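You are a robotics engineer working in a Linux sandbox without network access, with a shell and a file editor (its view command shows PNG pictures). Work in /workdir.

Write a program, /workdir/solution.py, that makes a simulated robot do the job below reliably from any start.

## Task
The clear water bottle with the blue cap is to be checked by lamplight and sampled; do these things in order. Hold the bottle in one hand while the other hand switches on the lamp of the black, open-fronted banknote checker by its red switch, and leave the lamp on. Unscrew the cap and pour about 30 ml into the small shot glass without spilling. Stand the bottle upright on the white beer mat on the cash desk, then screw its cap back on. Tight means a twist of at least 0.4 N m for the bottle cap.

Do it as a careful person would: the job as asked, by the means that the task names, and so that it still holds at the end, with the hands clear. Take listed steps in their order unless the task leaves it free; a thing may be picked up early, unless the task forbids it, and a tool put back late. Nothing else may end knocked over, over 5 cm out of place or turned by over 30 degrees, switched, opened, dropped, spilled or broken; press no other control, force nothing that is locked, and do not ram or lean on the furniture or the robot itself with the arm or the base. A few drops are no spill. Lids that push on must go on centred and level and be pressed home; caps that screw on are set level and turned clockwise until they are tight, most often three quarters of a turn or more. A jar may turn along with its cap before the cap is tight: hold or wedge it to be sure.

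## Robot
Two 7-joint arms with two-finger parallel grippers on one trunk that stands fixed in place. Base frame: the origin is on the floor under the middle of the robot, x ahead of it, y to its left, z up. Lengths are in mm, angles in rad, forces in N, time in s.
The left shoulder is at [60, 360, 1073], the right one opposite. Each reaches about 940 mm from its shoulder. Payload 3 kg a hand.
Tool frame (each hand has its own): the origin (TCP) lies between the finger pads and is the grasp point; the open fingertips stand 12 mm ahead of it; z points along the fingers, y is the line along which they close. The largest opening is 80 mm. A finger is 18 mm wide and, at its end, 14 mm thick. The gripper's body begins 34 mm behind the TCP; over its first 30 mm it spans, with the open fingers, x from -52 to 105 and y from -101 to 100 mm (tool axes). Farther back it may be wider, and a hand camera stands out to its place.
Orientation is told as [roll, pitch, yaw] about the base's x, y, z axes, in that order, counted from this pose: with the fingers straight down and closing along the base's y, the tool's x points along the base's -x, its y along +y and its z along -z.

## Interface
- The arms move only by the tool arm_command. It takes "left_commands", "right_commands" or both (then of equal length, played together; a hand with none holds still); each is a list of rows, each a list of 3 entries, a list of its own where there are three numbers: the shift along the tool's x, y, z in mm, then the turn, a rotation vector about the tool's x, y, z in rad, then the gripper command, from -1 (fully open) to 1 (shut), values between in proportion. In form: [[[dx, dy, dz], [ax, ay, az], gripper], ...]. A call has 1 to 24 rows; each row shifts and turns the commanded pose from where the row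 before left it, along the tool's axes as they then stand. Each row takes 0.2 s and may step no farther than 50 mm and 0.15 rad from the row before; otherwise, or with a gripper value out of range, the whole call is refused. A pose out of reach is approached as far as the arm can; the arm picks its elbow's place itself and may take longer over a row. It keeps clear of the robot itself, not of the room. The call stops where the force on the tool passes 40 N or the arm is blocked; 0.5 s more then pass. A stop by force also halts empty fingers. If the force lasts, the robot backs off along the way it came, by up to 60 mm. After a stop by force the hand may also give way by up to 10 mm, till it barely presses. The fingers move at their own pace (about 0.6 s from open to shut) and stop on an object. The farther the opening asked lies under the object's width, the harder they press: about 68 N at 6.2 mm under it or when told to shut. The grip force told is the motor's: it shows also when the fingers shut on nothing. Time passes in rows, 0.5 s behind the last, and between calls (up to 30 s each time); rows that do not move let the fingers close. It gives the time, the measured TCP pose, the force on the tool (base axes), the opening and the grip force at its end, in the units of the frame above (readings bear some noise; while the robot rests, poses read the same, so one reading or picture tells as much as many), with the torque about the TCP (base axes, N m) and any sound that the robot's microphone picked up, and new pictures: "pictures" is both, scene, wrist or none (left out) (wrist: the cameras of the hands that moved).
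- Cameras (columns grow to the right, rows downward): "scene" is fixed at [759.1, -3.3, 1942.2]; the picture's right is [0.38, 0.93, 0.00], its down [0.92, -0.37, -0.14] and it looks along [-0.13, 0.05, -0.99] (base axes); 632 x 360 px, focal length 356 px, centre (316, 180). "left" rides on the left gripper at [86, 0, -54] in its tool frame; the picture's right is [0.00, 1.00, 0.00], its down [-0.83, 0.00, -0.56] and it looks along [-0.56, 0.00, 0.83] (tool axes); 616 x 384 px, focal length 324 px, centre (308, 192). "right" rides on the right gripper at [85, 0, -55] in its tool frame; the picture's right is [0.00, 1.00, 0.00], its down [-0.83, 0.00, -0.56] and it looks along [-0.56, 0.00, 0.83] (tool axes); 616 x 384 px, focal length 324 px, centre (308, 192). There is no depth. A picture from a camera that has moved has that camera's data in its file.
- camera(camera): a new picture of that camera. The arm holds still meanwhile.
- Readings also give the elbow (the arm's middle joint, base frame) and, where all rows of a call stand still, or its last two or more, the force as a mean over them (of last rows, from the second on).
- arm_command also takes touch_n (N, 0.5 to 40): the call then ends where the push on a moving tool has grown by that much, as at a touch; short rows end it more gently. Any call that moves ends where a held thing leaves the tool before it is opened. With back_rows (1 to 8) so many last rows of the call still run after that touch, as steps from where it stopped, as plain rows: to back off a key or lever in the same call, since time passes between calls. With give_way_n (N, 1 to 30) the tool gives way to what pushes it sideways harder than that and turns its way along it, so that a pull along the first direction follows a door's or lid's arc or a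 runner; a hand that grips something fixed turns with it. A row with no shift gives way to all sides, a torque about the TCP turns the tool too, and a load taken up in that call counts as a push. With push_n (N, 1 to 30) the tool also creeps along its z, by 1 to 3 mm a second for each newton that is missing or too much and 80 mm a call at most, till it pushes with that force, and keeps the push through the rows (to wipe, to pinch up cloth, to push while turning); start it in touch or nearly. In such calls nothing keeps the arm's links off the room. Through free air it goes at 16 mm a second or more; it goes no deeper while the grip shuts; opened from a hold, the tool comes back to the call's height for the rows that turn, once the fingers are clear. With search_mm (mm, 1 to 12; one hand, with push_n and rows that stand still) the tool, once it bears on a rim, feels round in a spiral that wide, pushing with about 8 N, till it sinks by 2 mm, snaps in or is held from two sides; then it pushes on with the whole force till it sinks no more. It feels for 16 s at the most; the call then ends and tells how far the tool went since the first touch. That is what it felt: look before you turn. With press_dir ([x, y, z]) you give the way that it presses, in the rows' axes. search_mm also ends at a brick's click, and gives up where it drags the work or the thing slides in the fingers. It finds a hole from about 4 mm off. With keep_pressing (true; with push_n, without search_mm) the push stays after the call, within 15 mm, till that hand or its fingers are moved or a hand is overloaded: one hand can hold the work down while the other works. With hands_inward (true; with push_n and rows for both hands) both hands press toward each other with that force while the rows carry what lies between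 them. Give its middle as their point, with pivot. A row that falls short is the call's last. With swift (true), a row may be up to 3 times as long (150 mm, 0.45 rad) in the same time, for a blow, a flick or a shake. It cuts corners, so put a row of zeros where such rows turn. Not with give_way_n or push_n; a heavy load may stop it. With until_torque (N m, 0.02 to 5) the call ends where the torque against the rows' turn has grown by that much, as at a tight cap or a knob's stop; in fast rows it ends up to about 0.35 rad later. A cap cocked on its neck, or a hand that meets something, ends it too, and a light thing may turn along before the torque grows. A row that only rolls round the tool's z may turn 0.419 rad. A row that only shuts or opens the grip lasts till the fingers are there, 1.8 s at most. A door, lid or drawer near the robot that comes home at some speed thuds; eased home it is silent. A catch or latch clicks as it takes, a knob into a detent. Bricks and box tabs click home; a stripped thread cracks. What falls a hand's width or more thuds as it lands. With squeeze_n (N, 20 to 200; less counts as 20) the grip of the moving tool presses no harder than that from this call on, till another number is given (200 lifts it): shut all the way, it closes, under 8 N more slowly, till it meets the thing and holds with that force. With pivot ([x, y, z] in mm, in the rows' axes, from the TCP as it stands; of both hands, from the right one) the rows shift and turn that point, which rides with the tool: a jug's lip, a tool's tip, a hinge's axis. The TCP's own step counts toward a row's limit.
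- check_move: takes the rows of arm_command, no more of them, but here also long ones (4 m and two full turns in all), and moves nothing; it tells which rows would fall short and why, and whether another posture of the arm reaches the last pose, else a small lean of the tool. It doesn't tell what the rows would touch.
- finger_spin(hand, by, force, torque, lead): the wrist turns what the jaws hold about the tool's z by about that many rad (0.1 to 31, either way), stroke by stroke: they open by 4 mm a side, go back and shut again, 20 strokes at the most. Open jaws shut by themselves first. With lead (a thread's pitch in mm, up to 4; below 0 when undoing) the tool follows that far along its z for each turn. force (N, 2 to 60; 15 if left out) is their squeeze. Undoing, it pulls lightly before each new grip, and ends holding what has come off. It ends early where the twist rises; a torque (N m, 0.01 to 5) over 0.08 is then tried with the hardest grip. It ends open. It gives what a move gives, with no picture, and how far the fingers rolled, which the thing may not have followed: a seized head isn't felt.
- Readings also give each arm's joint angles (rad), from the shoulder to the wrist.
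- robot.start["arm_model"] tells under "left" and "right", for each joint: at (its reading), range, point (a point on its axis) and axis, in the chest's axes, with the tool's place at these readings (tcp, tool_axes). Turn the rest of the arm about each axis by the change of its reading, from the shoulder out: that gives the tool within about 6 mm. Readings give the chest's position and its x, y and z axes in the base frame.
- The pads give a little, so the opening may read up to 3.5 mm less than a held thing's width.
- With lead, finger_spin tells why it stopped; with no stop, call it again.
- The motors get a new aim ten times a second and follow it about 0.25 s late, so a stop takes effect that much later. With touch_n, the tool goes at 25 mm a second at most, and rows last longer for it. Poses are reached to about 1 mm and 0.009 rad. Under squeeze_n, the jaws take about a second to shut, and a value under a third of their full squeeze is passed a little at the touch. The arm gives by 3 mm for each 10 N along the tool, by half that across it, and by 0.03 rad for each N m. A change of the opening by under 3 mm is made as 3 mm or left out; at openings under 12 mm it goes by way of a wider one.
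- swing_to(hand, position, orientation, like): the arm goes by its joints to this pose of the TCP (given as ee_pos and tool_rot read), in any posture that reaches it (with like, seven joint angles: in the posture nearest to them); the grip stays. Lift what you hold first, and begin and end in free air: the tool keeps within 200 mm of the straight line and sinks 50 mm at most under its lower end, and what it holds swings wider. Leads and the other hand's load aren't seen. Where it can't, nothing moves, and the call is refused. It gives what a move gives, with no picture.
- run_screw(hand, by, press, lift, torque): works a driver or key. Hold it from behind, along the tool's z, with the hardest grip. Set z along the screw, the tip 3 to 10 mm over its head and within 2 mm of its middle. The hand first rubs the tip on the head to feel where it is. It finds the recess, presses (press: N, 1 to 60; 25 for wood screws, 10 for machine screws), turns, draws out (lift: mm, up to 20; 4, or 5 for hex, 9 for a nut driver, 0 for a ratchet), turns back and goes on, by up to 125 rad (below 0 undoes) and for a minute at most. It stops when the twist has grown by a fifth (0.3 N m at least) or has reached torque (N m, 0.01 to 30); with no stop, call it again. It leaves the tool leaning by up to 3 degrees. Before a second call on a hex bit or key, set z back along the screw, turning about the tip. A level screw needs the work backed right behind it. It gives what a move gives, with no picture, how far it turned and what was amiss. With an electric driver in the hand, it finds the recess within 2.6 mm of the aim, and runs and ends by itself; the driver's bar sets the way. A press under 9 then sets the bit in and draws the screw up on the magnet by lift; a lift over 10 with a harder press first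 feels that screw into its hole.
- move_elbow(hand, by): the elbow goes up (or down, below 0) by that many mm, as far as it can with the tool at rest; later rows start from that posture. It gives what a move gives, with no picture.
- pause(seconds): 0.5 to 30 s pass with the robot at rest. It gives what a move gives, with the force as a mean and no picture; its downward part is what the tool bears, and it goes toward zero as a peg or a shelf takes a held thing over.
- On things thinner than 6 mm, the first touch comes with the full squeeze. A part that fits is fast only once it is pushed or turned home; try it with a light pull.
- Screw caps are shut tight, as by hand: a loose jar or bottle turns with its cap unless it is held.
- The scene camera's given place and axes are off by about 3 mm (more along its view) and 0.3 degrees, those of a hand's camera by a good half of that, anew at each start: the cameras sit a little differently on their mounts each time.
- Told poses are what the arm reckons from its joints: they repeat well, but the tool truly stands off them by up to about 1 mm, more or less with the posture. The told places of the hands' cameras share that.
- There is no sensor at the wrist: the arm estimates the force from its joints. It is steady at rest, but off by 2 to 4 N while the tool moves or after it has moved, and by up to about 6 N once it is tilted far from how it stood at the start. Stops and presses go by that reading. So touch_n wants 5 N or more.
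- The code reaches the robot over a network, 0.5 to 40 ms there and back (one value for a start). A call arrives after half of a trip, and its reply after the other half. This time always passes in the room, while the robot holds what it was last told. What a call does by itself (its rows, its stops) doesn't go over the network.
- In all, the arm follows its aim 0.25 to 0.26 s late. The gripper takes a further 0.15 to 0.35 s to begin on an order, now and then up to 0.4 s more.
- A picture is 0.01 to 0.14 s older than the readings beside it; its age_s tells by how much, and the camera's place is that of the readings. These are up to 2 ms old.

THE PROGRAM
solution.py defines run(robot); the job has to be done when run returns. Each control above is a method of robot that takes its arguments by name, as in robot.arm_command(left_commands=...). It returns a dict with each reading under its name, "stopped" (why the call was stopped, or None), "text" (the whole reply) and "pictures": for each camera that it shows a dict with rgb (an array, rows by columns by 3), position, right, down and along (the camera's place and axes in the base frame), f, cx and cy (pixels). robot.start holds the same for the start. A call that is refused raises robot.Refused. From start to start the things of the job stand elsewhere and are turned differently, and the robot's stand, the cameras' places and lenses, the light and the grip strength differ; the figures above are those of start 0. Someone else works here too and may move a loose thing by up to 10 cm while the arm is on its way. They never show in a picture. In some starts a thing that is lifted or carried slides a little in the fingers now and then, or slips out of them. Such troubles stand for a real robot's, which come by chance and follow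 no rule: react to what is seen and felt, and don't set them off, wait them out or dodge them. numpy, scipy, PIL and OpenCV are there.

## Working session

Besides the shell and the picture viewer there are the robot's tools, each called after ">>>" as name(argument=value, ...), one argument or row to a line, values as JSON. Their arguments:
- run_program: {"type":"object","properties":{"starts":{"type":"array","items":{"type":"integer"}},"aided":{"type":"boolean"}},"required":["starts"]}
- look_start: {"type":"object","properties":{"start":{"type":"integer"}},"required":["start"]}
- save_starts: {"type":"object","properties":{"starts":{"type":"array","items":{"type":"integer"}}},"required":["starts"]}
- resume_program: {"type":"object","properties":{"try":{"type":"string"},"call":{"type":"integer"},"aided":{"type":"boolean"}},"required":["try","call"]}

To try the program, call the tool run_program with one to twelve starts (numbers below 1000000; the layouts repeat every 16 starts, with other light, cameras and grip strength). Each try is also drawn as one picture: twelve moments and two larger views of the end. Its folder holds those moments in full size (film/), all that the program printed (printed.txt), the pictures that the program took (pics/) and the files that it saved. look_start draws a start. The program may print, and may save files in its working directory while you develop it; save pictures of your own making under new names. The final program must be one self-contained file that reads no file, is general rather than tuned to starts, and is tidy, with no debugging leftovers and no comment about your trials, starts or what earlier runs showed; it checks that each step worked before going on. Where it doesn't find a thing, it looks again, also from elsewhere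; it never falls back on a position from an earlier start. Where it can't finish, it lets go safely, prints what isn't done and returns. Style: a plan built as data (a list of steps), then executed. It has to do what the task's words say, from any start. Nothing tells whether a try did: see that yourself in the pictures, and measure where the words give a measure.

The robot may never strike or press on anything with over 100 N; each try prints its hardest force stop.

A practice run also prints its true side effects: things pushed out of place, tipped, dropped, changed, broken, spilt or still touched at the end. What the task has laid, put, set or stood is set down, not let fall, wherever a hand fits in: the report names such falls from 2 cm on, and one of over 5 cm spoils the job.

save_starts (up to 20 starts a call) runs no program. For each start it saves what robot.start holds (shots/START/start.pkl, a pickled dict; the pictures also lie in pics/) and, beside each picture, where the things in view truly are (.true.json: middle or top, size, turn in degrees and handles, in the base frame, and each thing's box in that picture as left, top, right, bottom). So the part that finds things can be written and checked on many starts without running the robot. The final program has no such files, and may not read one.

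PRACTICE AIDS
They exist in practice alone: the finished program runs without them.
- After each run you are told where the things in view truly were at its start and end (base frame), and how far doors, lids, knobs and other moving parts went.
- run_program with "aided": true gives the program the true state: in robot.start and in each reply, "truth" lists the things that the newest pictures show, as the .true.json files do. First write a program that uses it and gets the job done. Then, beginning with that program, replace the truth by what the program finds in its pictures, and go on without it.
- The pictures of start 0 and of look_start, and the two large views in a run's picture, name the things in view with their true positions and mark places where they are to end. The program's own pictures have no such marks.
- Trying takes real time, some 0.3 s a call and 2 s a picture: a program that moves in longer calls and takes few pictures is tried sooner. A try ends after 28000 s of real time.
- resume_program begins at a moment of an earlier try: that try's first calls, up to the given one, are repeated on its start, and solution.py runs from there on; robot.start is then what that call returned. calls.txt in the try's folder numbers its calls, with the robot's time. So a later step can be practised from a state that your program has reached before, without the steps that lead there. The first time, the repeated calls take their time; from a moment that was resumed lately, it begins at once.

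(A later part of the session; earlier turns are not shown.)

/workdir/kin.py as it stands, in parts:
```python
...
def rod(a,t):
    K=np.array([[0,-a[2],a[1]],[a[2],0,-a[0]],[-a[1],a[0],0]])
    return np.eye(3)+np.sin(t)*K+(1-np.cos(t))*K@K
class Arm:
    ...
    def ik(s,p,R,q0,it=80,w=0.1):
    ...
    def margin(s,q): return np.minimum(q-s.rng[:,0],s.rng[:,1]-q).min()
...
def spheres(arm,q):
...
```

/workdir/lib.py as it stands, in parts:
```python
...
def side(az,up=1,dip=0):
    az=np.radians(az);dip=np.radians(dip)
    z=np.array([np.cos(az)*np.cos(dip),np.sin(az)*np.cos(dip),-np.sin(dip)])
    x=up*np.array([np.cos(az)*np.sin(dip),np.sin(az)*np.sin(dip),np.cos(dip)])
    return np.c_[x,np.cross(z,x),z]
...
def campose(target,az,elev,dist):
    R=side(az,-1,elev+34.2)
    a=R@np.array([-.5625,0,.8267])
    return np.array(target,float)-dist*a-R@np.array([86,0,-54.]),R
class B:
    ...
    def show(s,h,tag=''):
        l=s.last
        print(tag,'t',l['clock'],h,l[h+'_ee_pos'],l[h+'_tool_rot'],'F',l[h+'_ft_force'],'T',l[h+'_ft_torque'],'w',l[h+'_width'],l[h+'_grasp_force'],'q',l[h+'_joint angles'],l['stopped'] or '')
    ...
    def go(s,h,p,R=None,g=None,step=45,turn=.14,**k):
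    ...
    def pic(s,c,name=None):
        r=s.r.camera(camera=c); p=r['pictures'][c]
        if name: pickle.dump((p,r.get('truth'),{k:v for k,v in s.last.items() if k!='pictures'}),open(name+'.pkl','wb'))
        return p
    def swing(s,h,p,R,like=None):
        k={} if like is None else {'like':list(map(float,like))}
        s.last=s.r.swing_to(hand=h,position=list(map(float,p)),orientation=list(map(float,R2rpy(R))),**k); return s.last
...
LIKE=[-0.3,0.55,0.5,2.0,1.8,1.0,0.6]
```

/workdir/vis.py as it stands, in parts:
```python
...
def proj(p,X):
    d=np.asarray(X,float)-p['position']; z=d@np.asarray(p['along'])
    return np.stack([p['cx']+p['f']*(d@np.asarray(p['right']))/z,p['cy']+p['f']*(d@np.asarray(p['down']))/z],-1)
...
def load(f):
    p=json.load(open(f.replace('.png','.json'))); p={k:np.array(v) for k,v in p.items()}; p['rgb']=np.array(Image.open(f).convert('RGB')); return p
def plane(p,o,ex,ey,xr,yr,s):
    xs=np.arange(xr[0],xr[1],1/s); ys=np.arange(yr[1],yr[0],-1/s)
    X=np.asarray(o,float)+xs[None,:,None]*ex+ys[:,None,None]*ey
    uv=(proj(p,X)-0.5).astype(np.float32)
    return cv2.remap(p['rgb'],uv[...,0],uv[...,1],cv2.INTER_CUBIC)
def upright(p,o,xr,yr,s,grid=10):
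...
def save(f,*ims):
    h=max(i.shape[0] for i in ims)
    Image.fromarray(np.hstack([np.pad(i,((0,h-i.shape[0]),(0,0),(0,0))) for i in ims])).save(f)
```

>>> resume_program(
  try="006_start0",
  call=85,
  aided=true,
)

```text
start 0: the program ran to its end; ended at 109 s after 22 calls; force stops 0; side effects: water bottle tipped; water bottle/cap tipped; water bottle is still touched; water bottle/cap is still touched; picture: runs/007_start0/film.png
truly, at the start (base frame, mm): water bottle middle [649.0, 156.0, 1019.0], turned 84.0 degrees; note checker power switch middle [959.0, -100.0, 1021.0], turned to -25.0 degrees (shut -25.0, open 25.0); shot glass middle [678.0, -129.0, 930.0], turned 59.0 degrees; beer mat middle [613.0, 19.0, 901.0], turned 118.0 degrees; bottle cap middle [649.0, 156.0, 1132.0], turned 84.0 degrees
truly, at the end (base frame, mm): water bottle middle [728.0, 17.0, 970.0], turned 7.0 degrees; note checker power switch middle [953.0, -98.0, 1033.0], turned to 24.9 degrees (shut -25.0, open 25.0); shot glass middle [698.0, -93.0, 930.0], turned 61.0 degrees; beer mat middle [613.0, 19.0, 901.0], turned 118.0 degrees; bottle cap middle [639.0, -119.0, 1027.0], turned -118.0 degrees; banknote middle [770.0, -10.0, 900.0], its own corners [[742.0, 58.0, 900.0], [730.0, -72.0, 900.0], [798.0, -78.0, 901.0], [810.0, 52.0, 900.0]], 100% lying open; card terminal clear key middle [717.0, -201.0, 939.0], slid to -0.0 (shut 0.0, open 3.0); banknote without a foil stripe middle [750.0, 150.0, 900.0], its own corners [[709.0, 211.0, 900.0], [723.0, 82.0, 900.0], [791.0, 89.0, 900.0], [777.0, 218.0, 900.0]], 100% lying open; card terminal 7 key middle [744.0, -201.0, 939.0], slid to -0.0 (shut 0.0, open 3.0); card terminal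 0 key middle [717.0, -230.0, 939.0], slid to -0.0 (shut 0.0, open 3.0); card terminal 8 key middle [744.0, -230.0, 939.0], slid to -0.0 (shut 0.0, open 3.0); card terminal 4 key middle [771.0, -201.0, 939.0], slid to -0.0 (shut 0.0, open 3.0); card terminal OK key middle [717.0, -259.0, 939.0], slid to -0.0 (shut 0.0, open 3.0); card terminal 5 key middle [771.0, -230.0, 939.0], slid to -0.0 (shut 0.0, open 3.0); card terminal 9 key middle [744.0, -259.0, 939.0], slid to -0.0 (shut 0.0, open 3.0); payment card middle [610.0, -270.0, 900.0], turned -90.0 degrees
truly, parts that move: note checker power switch turns from -25 (shut) to 25 (open) degrees: -25 at the start, -25 to 24.9 on the way, 24.9 at the end; card terminal clear key slides from 0 (shut) to 3 (open) mm: -0 at the start, -0 to -0 on the way, -0 at the end; card terminal 7 key slides from 0 (shut) to 3 (open) mm: -0 at the start, -0 to -0 on the way, -0 at the end; card terminal 0 key slides from 0 (shut) to 3 (open) mm: -0 at the start, -0 to -0 on the way, -0 at the end; card terminal 8 key slides from 0 (shut) to 3 (open) mm: -0 at the start, -0 to -0 on the way, -0 at the end; card terminal 4 key slides from 0 (shut) to 3 (open) mm: -0 at the start, -0 to -0 on the way, -0 at the end; card terminal OK key slides from 0 (shut) to 3 (open) mm: -0 at the start, -0 to -0 on the way, -0 at the end; card terminal 5 key slides from 0 (shut) to 3 (open) mm: -0 at the start, -0 to -0 on the way, -0 at the end
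0 82.61 [696.72 -96.16 976.14] 97.0
   >> ["left joints allow a turn about the tool's z of: [5.934, -0.698]"]
1 83.01 [697.06 -96.1  976.1 ] 98.8
   >> ["left joints allow a turn about the tool's z of: [5.934, -0.698]"]
2 83.53 [696.87 -96.61 976.23] 100.6
   >> ["left joints allow a turn about the tool's z of: [5.934, -0.698]"]
3 84.1 [697.45 -96.57 975.83] 102.6
   >> ["left joints allow a turn about the tool's z of: [5.934, -0.698]"]
4 85.02 [696.98 -96.15 976.22] 104.5
   >> ["left joints allow a turn about the tool's z of: [5.934, -0.698]"]
   >> ["left joints allow a turn about the tool's z of: [5.934, -0.698]"]
```

```bash
cd /workdir; ls -la --time-style=full-iso runs/007_start0 | cut -c30-70 | sort | head -20;  python3 - <<'E'
from vis import *
d='runs/007_start0/'
N=['g0','t0','p0','t1','p1','t2','p2','t3','p3','t4','p4','end2']
P={n:pickle.load(open(d+n+'.pkl','rb'))[0] for n in N}
I=[upright(P[n],[698,-93,900],(-32,32),(-12,100),4.5) for n in N]
Image.fromarray(np.vstack([np.hstack(I[:6]),np.hstack(I[6:])])).save('v/a.png')
E
```

```text
081 1970-01-01 00:00:00.000000000 +0000 c
096 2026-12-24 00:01:19.827946622 +0000 .
096 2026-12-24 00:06:26.476415652 +0000 p
096 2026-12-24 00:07:10.107961396 +0000 f
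096 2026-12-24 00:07:10.115961396 +0000 .
181 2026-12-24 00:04:01.335953434 +0000 t
181 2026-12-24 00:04:16.805553644 +0000 p
181 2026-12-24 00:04:59.615825865 +0000 t
181 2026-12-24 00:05:16.537528988 +0000 p
181 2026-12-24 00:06:04.185753349 +0000 e
181 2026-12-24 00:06:26.485431299 +0000 e
182 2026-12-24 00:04:28.246968198 +0000 t
182 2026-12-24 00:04:44.786124908 +0000 p
184 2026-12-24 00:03:34.496548783 +0000 t
184 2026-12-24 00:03:50.266397872 +0000 p
187 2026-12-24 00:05:30.171410110 +0000 t
187 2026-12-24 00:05:48.087989285 +0000 p
382 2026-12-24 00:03:20.263355492 +0000 g
626 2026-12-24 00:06:02.327464459 +0000 p
```

View /workdir/v/a.png

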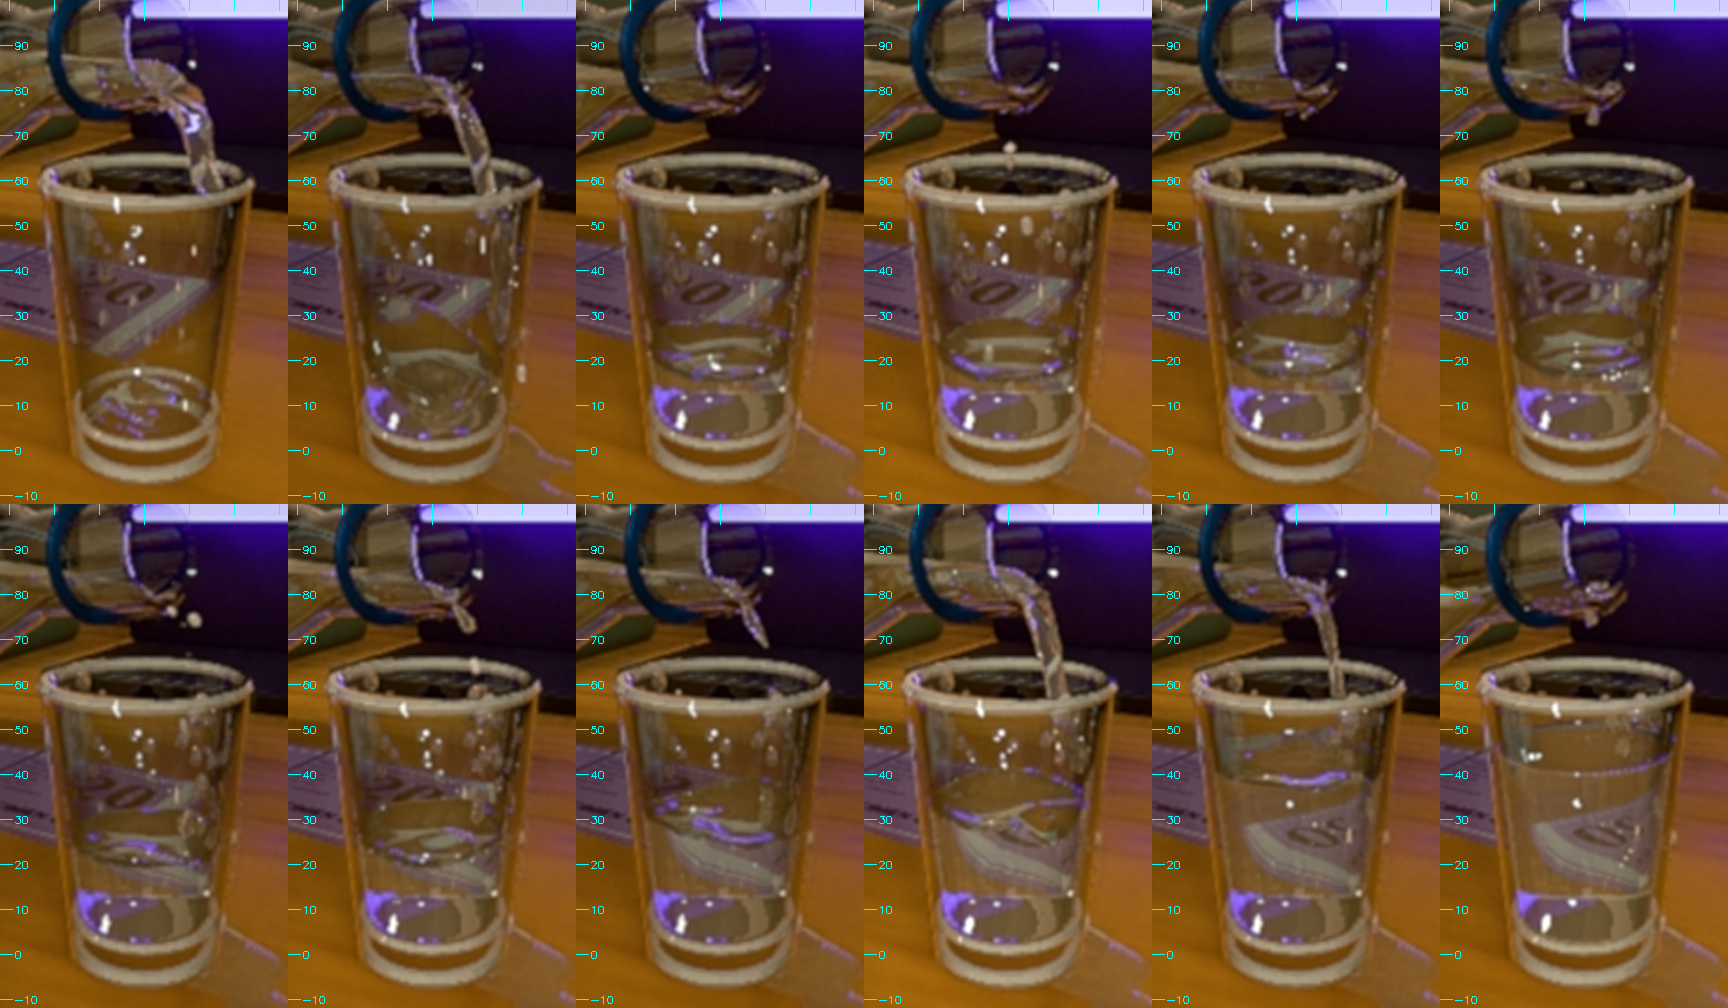

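```bash
cd /workdir
python3 - <<'E'
from vis import *
d='runs/007_start0/'
N=['g0','t0','p0','p1','p2','t3','p3','t4','p4','end','end2']
P={n:pickle.load(open(d+n+'.pkl','rb'))[0] for n in N}
I=[upright(P[n],[698,-93,900],(-28,28),(-8,70),3,0).astype(np.float32) for n in N]
f=lambda a: np.log(cv2.GaussianBlur(a,(0,0),1.5)+12)
D=[np.clip(128+250*(f(i)-f(I[0])),0,255).astype(np.uint8) for i in I]
Image.fromarray(np.vstack([np.hstack(I).clip(0,255).astype(np.uint8),np.hstack(D)])).save('v/a.png')
print(P['g0']['position'])
E
```

```text
[ 549.5 -161.   995.8]
```

View /workdir/v/a.png

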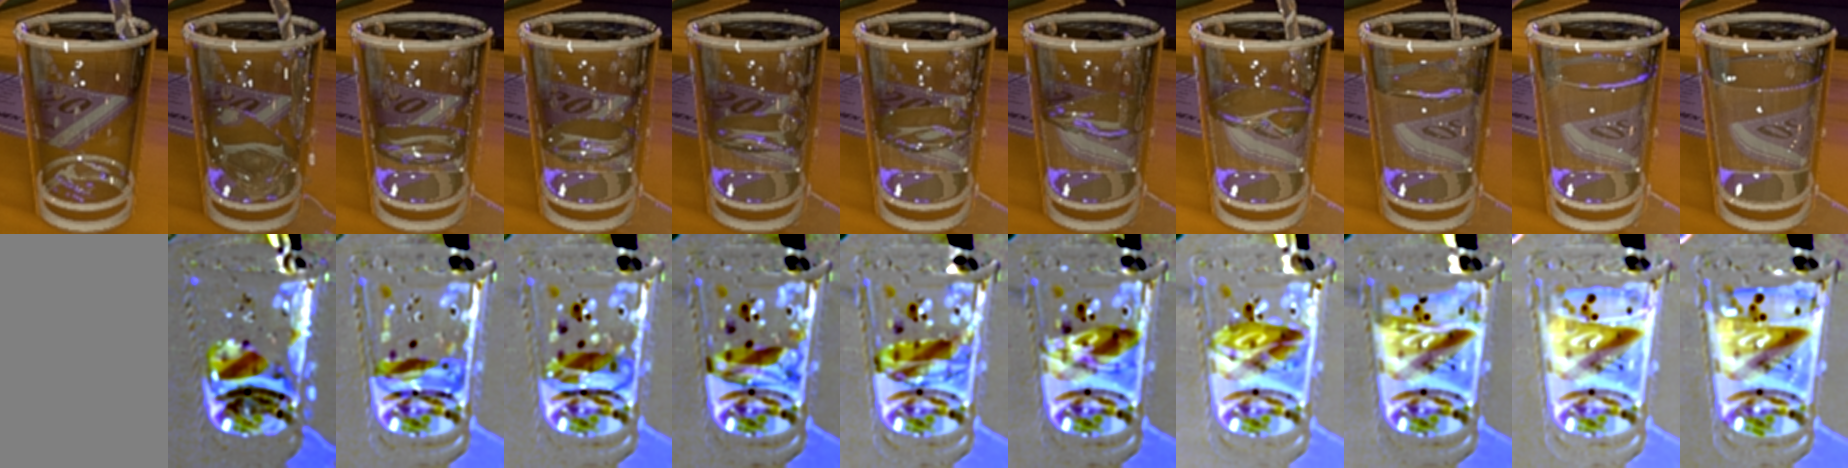

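```bash
cd /workdir
python3 - <<'E'
from vis import *
OFF=[0,0,0,-50,0,-50,50,-100,50,0,50,0,-50,-100,0,50]
P=[load(f'shots/{s}/pics/000_scene.png') for s in range(16)]
zs=np.arange(900,1130,8); cost=[];col=[]
for z in zs:
    I=np.array([plane(p,[0,o,z],np.array([0,-1.,0]),np.array([1.,0,0]),(-560,620),(480,1080),1).astype(np.float32) for p,o in zip(P,OFF)])
    ok=I.sum(-1)>0
    L=np.log(I+15); L-=np.array([np.median(l[300:550,450:800],axis=(0,1)) for l in L])[:,None,None]
    L[~ok]=np.nan
    m=np.nanmedian(L,0); c=np.nanmean(np.minimum(np.abs(L-m).sum(-1),.8),0)
    cost.append(cv2.GaussianBlur(np.nan_to_num(c,nan=1),(0,0),7)); col.append(np.nan_to_num(m))
k=np.argmin(cost,0); H=zs[k]
C=np.take_along_axis(np.array(col),k[None,:,:,None],0)[0]
C=np.clip(np.exp(C)*[150,95,35]-15,0,255).astype(np.uint8)
for x in range(500,1080,50):
  for y in range(-600,560,50):
    u,v=560-y,1080-x
    if H[v,u]>912: cv2.putText(C,str(H[v,u]-900),(u-10,v+4),0,.35,(0,255,0))
for x in range(500,1080,100): cv2.putText(C,str(x),(0,1080-x),0,.5,(0,255,255)); cv2.line(C,(0,1080-x),(1180,1080-x),(0,120,120))
for y in range(-600,560,100): cv2.putText(C,str(y),(560-y,595),0,.5,(0,255,255)); cv2.line(C,(560-y,0),(560-y,600),(0,120,120))
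Image.fromarray(C).save('v/a.png')
E
```

```text
<stdin>:10: RuntimeWarning: All-NaN slice encountered
<stdin>:10: RuntimeWarning: Mean of empty slice
```

View /workdir/v/a.png

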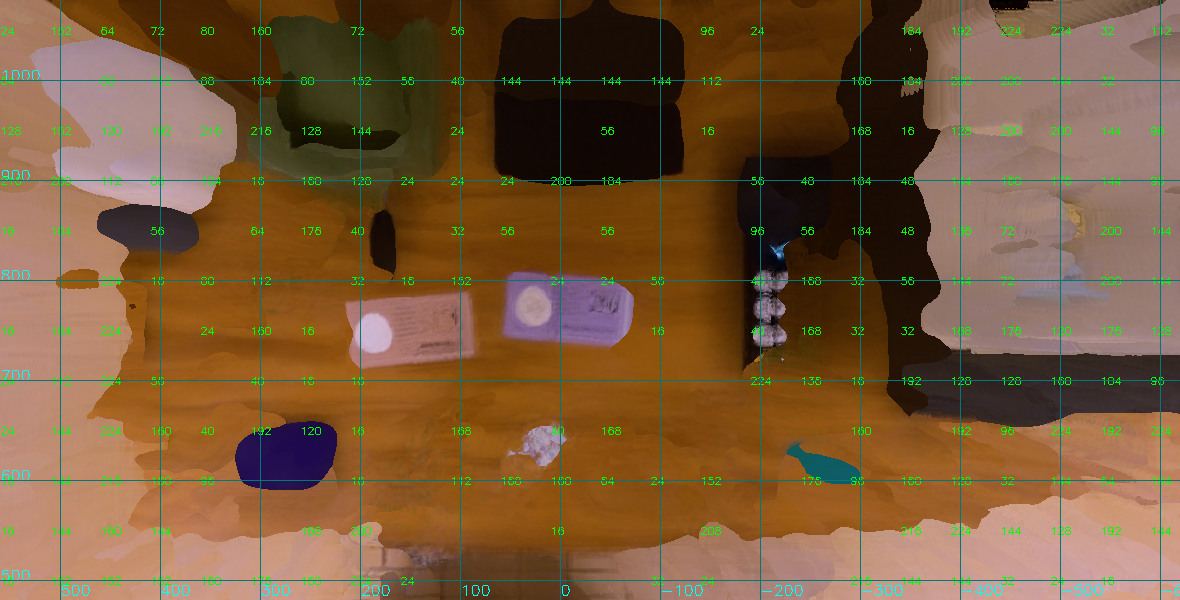

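```bash
cd /workdir
python3 - <<'E'
from vis import *
import collections
out=collections.defaultdict(list)
for s in range(16):
  T={}
  for c in ('scene','left','right'):
    for t in json.load(open(f'shots/{s}/pics/000_{c}.true.json'))['things']: T[t['name']]=np.array(t['centre'])
  for c in ('scene','left','right'):
    p=load(f'shots/{s}/pics/000_{c}.png'); off=T['note checker power switch'][1]+100
    a=np.linspace(0,6.28,12)
    ring=lambda r: np.c_[r*np.cos(a),r*np.sin(a),0*a]
    for n,X in dict(cap=T['bottle cap']+[0,0,9]+ring(8),mat=T['beer mat']+ring(42),sw=T['note checker power switch']+ring(2),rim=T['shot glass']+[0,0,30]+ring(22.5),wood=np.array([690,0+off,900])+ring(15),ink=np.array([620,280+off,913])+ring(15),card=np.array([600,-270+off,901])+ring(5)).items():
        uv=proj(p,X).astype(int)
        if uv.min()<0 or uv[:,0].max()>=p['rgb'].shape[1] or uv[:,1].max()>=p['rgb'].shape[0]: continue
        out[n,c[0]].append(np.median(p['rgb'][uv[:,1],uv[:,0]],0).astype(int))
for k in sorted(out):
    if k[1]!='l' or k[0]=='cap': print(k,' '.join('%d,%d,%d'%tuple(v) for v in out[k]))
E
```

```text
('cap', 'l') 1,26,41 0,21,37 0,26,42 0,18,27 5,29,47 0,26,43 2,27,41 0,23,40 4,31,45 10,26,42 6,29,46 1,33,51 1,27,44 0,22,35 1,31,50
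('cap', 'r') 2,23,41 0,12,23 6,18,34
('cap', 's') 14,53,81 2,54,89 3,33,53 3,22,36 1,37,63 0,36,61 9,55,88 16,27,36 1,34,58 1,42,71 6,32,55 0,28,48 0,16,28 3,58,96 21,83,138 17,82,135
('card', 'r') 14,99,82 17,116,97 14,114,97 11,81,66 13,108,88 15,103,88 14,96,76 19,118,99 12,101,86 18,114,93 14,96,79 20,135,116 16,109,91 15,106,89 14,109,90 13,98,82
('card', 's') 14,99,81 24,110,91 18,108,87 26,115,96 15,102,85 25,101,82 20,100,82 22,119,98 19,109,91 19,112,92 15,101,85 22,120,101 21,114,94 37,118,97 17,113,97 10,87,72
('ink', 'r') 52,35,72 86,66,33 40,25,53 54,35,73 59,39,66 57,39,76 60,36,75 59,40,71 72,51,93 49,32,65 71,58,22
('ink', 's') 35,14,67 35,12,63 42,19,67 41,18,77 40,17,71 36,16,64 40,17,70 47,21,77 36,15,64 41,18,67 36,15,71 42,20,77 38,14,67 39,18,69 43,21,73 34,15,64
('mat', 'r') 219,201,175 189,168,140 225,201,178 172,148,125 234,209,176 214,194,172 223,195,163 199,184,155 171,146,125 223,192,157 201,174,148 255,236,206 181,154,126 200,181,156 219,190,162 226,207,169
('mat', 's') 208,188,156 188,165,138 237,202,171 218,205,175 232,207,175 214,190,159 200,187,158 190,165,138 170,142,119 206,185,155 185,155,130 223,206,168 200,167,137 220,194,164 211,198,174 204,188,166
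('rim', 'r') 150,118,85 159,120,92 174,150,122 154,128,106 156,129,102 159,126,95 173,139,106 169,149,126 163,140,117 207,178,148 123,83,41 174,143,109 149,100,65 137,100,58 176,144,118 114,72,24
('rim', 's') 141,90,29 180,138,103 164,108,52 150,98,25 127,83,44 131,96,51 135,85,23 141,86,16 138,81,25 154,104,56 127,86,43 124,78,17 172,129,85 172,124,71 116,72,26 117,77,28
('sw', 'r') 157,21,1 156,23,4 165,19,0 124,14,0 160,23,2 151,24,3 144,18,1 144,19,0 142,17,0 167,22,1 147,20,1 179,29,3 166,20,1 153,23,4 155,21,1 161,20,0
('sw', 's') 120,25,0 145,35,15 168,30,9 157,68,16 145,29,8 149,42,24 143,29,10 87,8,0 139,28,10 154,26,6 138,36,10 160,35,12 171,29,9 173,61,40 157,31,9 155,34,14
('wood', 'r') 167,104,12 156,104,37 152,93,7 127,72,7 186,115,16 168,103,12 173,104,13 154,96,8 132,74,4 178,104,11 166,128,96 180,111,12 151,87,8 144,86,7 158,92,9 160,100,10
('wood', 's') 171,104,16 143,88,9 159,90,9 168,103,16 174,108,17 163,101,15 170,103,14 170,102,12 136,78,7 163,99,15 157,116,85 166,103,13 163,91,8 162,98,15 156,97,19 151,93,12
```

```bash
cd /workdir; cat > e7.py <<'E'
def run(robot):
    b=B(robot)
    R=side(-60)
    b.swing('left',[600,150,1300],R,LIKE); b.show('left')
    c=np.array([600,150,1300.])-90*R[:,2]
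    p,S=campose(c,30,0,380); b.go('right',p,S); b.show('right'); b.pic('right','a')
    p,S=campose(c,90,0,380); b.go('right',p,S); b.show('right'); b.pic('right','b')
E
cat lib.py e7.py > solution.py
```

```text
(no output)
```

>>> run_program(
  starts=[0],
)

```text
start 0: the program ran to its end; ended at 8 s after 5 calls; force stops 0; side effects: none; picture: runs/008_start0/film.png
truly, at the start (base frame, mm): water bottle middle [649.0, 156.0, 1019.0], turned 84.0 degrees; note checker power switch middle [959.0, -100.0, 1021.0], turned to -25.0 degrees (shut -25.0, open 25.0); shot glass middle [678.0, -129.0, 930.0], turned 59.0 degrees; beer mat middle [613.0, 19.0, 901.0], turned 118.0 degrees; bottle cap middle [649.0, 156.0, 1132.0], turned 84.0 degrees
truly, at the end (base frame, mm): water bottle middle [649.0, 156.0, 1019.0], turned 84.0 degrees; note checker power switch middle [959.0, -100.0, 1021.0], turned to -25.0 degrees (shut -25.0, open 25.0); shot glass middle [678.0, -129.0, 930.0], turned 59.0 degrees; beer mat middle [613.0, 19.0, 901.0], turned 118.0 degrees; bottle cap middle [649.0, 156.0, 1132.0], turned 84.0 degrees; ink pad middle [620.0, 280.0, 906.0], turned -90.0 degrees; banknote without a foil stripe middle [750.0, 150.0, 900.0], its own corners [[709.0, 211.0, 900.0], [723.0, 82.0, 900.0], [791.0, 89.0, 900.0], [777.0, 218.0, 900.0]], 100% lying open; coin counter crank middle [847.0, 175.0, 945.0], turned to -0.0 degrees (shut 0.0, open 360.0)
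truly, parts that move: note checker power switch turns from -25 (shut) to 25 (open) degrees: -25 at the start, -25 to -25 on the way, -25 at the end; coin counter crank turns from 0 (shut) to 360 (open) degrees: -0 at the start, -0 to -0 on the way, -0 at the end
solution.py:60: UserWarning: Gimbal lock detected. Setting third angle to zero since it is not possible to uniquely determine all angles.
  b.swing('left',[600,150,1300],R,LIKE); b.show('left')
 t 3.2 left [600.3, 149.9, 1300.2] [1.658, 1.571, -2.529] F [0.1, -1.9, -0.4] T [-0.11, -0.62, -0.47] w 80.0 0.0 q [0.162, -0.295, 0.023, 2.231, 1.873, 0.92, 1.108] 
 t 5.4 right [306.0, 84.3, 1340.2] [-0.002, -0.975, 0.527] F [-0.5, -1.2, -0.4] T [0.14, -0.31, -0.03] w 80.0 0.0 q [0.4, -0.681, 0.588, 2.281, -0.134, 0.565, 0.606] 
 t 7.6 right [554.2, -59.3, 1340.7] [-0.004, -0.97, 1.58] F [-1.2, -1.2, -0.1] T [-0.07, -0.02, -0.05] w 80.0 0.1 q [1.614, -0.396, -1.07, 1.831, 0.559, 1.052, -1.258]
```

```bash
cd /workdir; python3 - <<'E'
from vis import *
from kin import side
d='runs/008_start0/'
R=side(np.radians(-60)); T=np.array([600.3,149.9,1300.2])
a=pickle.load(open(d+'a.pkl','rb'))[0]; b=pickle.load(open(d+'b.pkl','rb'))[0]
save('v/a.png',upright(a,T-60*R[:,2],(-200,130),(-110,130),2.7),upright(b,T-60*R[:,2],(-170,150),(-110,130),2.7))
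E
```

```text
(no output)
```

View /workdir/v/a.png

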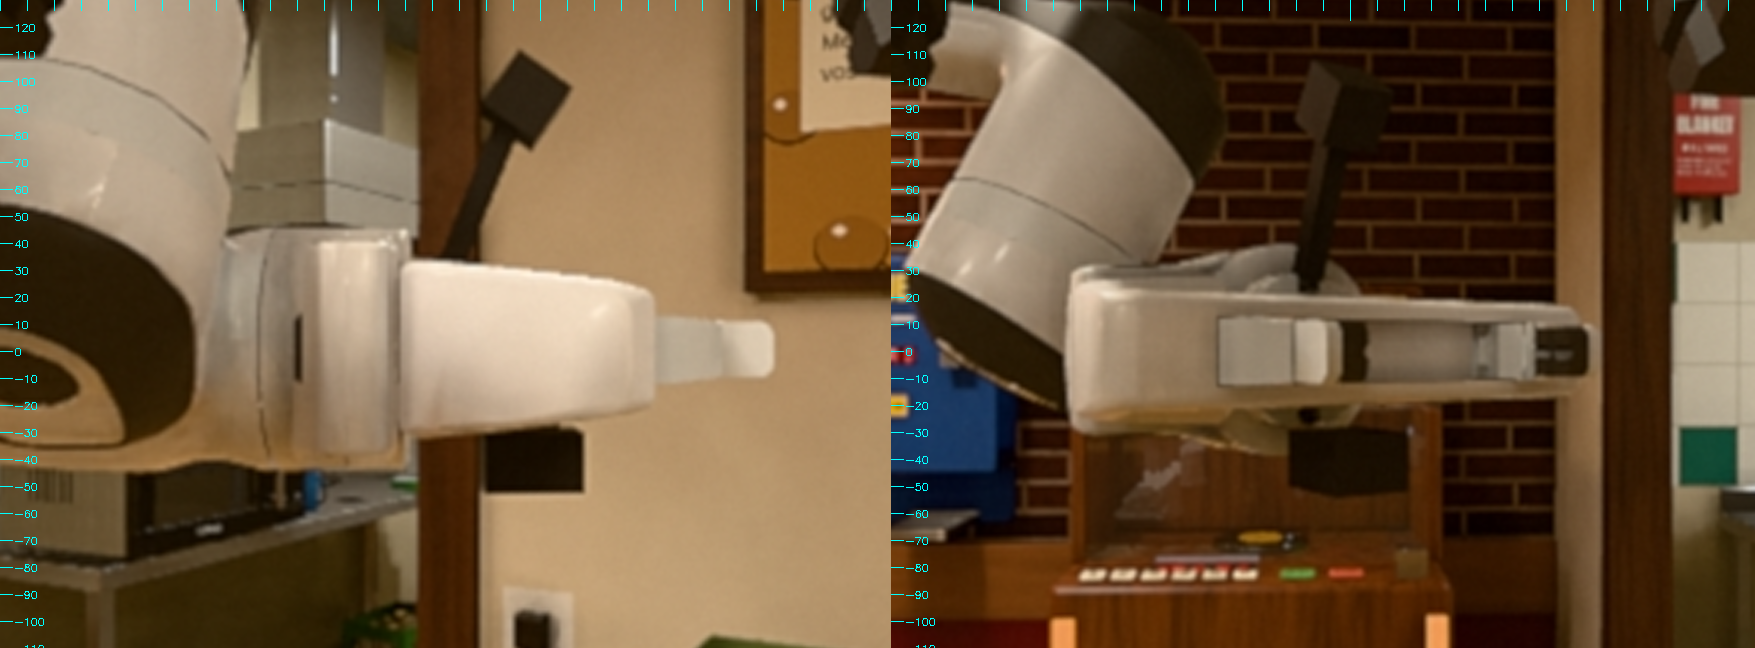

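```bash
cd /workdir
cat > t5.py <<'E'
from kin import *
def campose(cam,az,elev):
    R=side(np.radians(az),-1,np.radians(elev+34.2)); return cam-R@np.array([86,0,-54.]),R
for g,off in [((564,-216),-100),((567,-186),-50),((578,-79),50),((596,-120),-50),((622,-56),0),((655,-118),50),((678,-129),0),((693,-236),-100),((560,50),0),((760,-100),0)]:
    al=np.radians(-105);dv=np.array([np.cos(al),np.sin(al),0]);ax=np.cross([0,0,1],dv)
    RL=rod(ax,np.radians(78))@side(np.radians(-85)); pl=np.array([*g,990])-120*RL[:,0]
    ql,e=L.ik(pl,RL,[0.7,0.55,-0.25,1.66,0.6,0.6,1.4],w=0.02); SL=spheres(L,ql)
    out=[]
    for az in (10,25,40,55):
        a=np.radians(az); cam=np.array([g[0]-160*np.cos(a),g[1]-160*np.sin(a),985])
        p,R=campose(cam,az,8)
        best=None
        for q0 in ([0,0.15,0.4,2.4,0,-0.3,0],[-0.8,0.4,1.0,2.5,1,0.2,-1]):
            q,e=Rr.ik(p,R,q0,w=0.2)
            m=Rr.margin(q) if e<1 else -1
            if best is None or m>best[0]: best=(m,q)
        m,q=best
        S=spheres(Rr,q)+[(p+4*R[:,2],20)]
        cl=min(np.linalg.norm(a-b)-r-s for a,r in S for b,s in SL)
        till=min(np.linalg.norm([max(0,665-c[0]),max(0,c[1]+335-off),max(0,c[2]-1090)])-r for c,r in S)
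        out.append('%d: m%.2f arm%.0f till%.0f'%(az,m,cl,till))
        if az==40: q40=q
    print(g,' | '.join(out),q40)
E
python3 t5.py
```

```text
(564, -216) 10: m0.13 arm21 till199 | 25: m0.26 arm43 till164 | 40: m0.36 arm50 till131 | 55: m0.33 arm56 till101 [-1.82  0.53  2.16  2.68  1.42 -0.1  -1.92]
(567, -186) 10: m0.18 arm20 till186 | 25: m0.14 arm42 till152 | 40: m0.31 arm50 till118 | 55: m0.36 arm56 till86 [-1.59  0.62  2.03  2.69  1.21 -0.26 -1.72]
(578, -79) 10: m0.09 arm-3 till180 | 25: m0.21 arm34 till146 | 40: m0.23 arm50 till112 | 55: m0.55 arm56 till82 [-1.19  0.42  1.79  2.65  0.68 -0.35 -1.  ]
(596, -120) 10: m0.12 arm5 till204 | 25: m0.20 arm36 till170 | 40: m0.27 arm50 till140 | 55: m0.54 arm56 till117 [-1.27  0.5   1.81  2.62  0.85 -0.31 -1.28]
(622, -56) 10: m0.26 arm-21 till198 | 25: m0.24 arm33 till165 | 40: m0.28 arm50 till138 | 55: m0.71 arm56 till121 [-0.61  0.19  0.91  2.49 -0.7  -0.3   0.29]
(655, -118) 10: m0.23 arm1 till94 | 25: m0.25 arm35 till60 | 40: m0.36 arm50 till27 | 55: m0.72 arm56 till4 [-0.93  0.35  1.07  2.38 -1.11 -0.21  0.47]
(678, -129) 10: m0.26 arm6 till106 | 25: m0.28 arm35 till74 | 40: m0.49 arm50 till49 | 55: m0.77 arm56 till41 [-0.89  0.37  1.38  2.28  1.34 -0.08 -1.76]
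(693, -236) 10: m0.25 arm21 till92 | 25: m0.30 arm43 till61 | 40: m0.72 arm50 till39 | 55: m0.79 arm56 till34 [-1.17  0.24  1.37  2.31  1.28  0.2  -1.8 ]
(560, 50) 10: m0.11 arm-48 till320 | 25: m0.22 arm34 till288 | 40: m0.26 arm50 till260 | 55: m0.33 arm56 till227 [ 0.23  0.1   0.49  2.53  0.16 -0.32 -0.17]
(760, -100) 10: m0.53 arm-28 till109 | 25: m0.40 arm12 till88 | 40: m0.57 arm50 till65 | 55: m0.81 arm56 till38 [-0.7   0.63  0.97  2.06 -0.87 -0.01  0.15]
```

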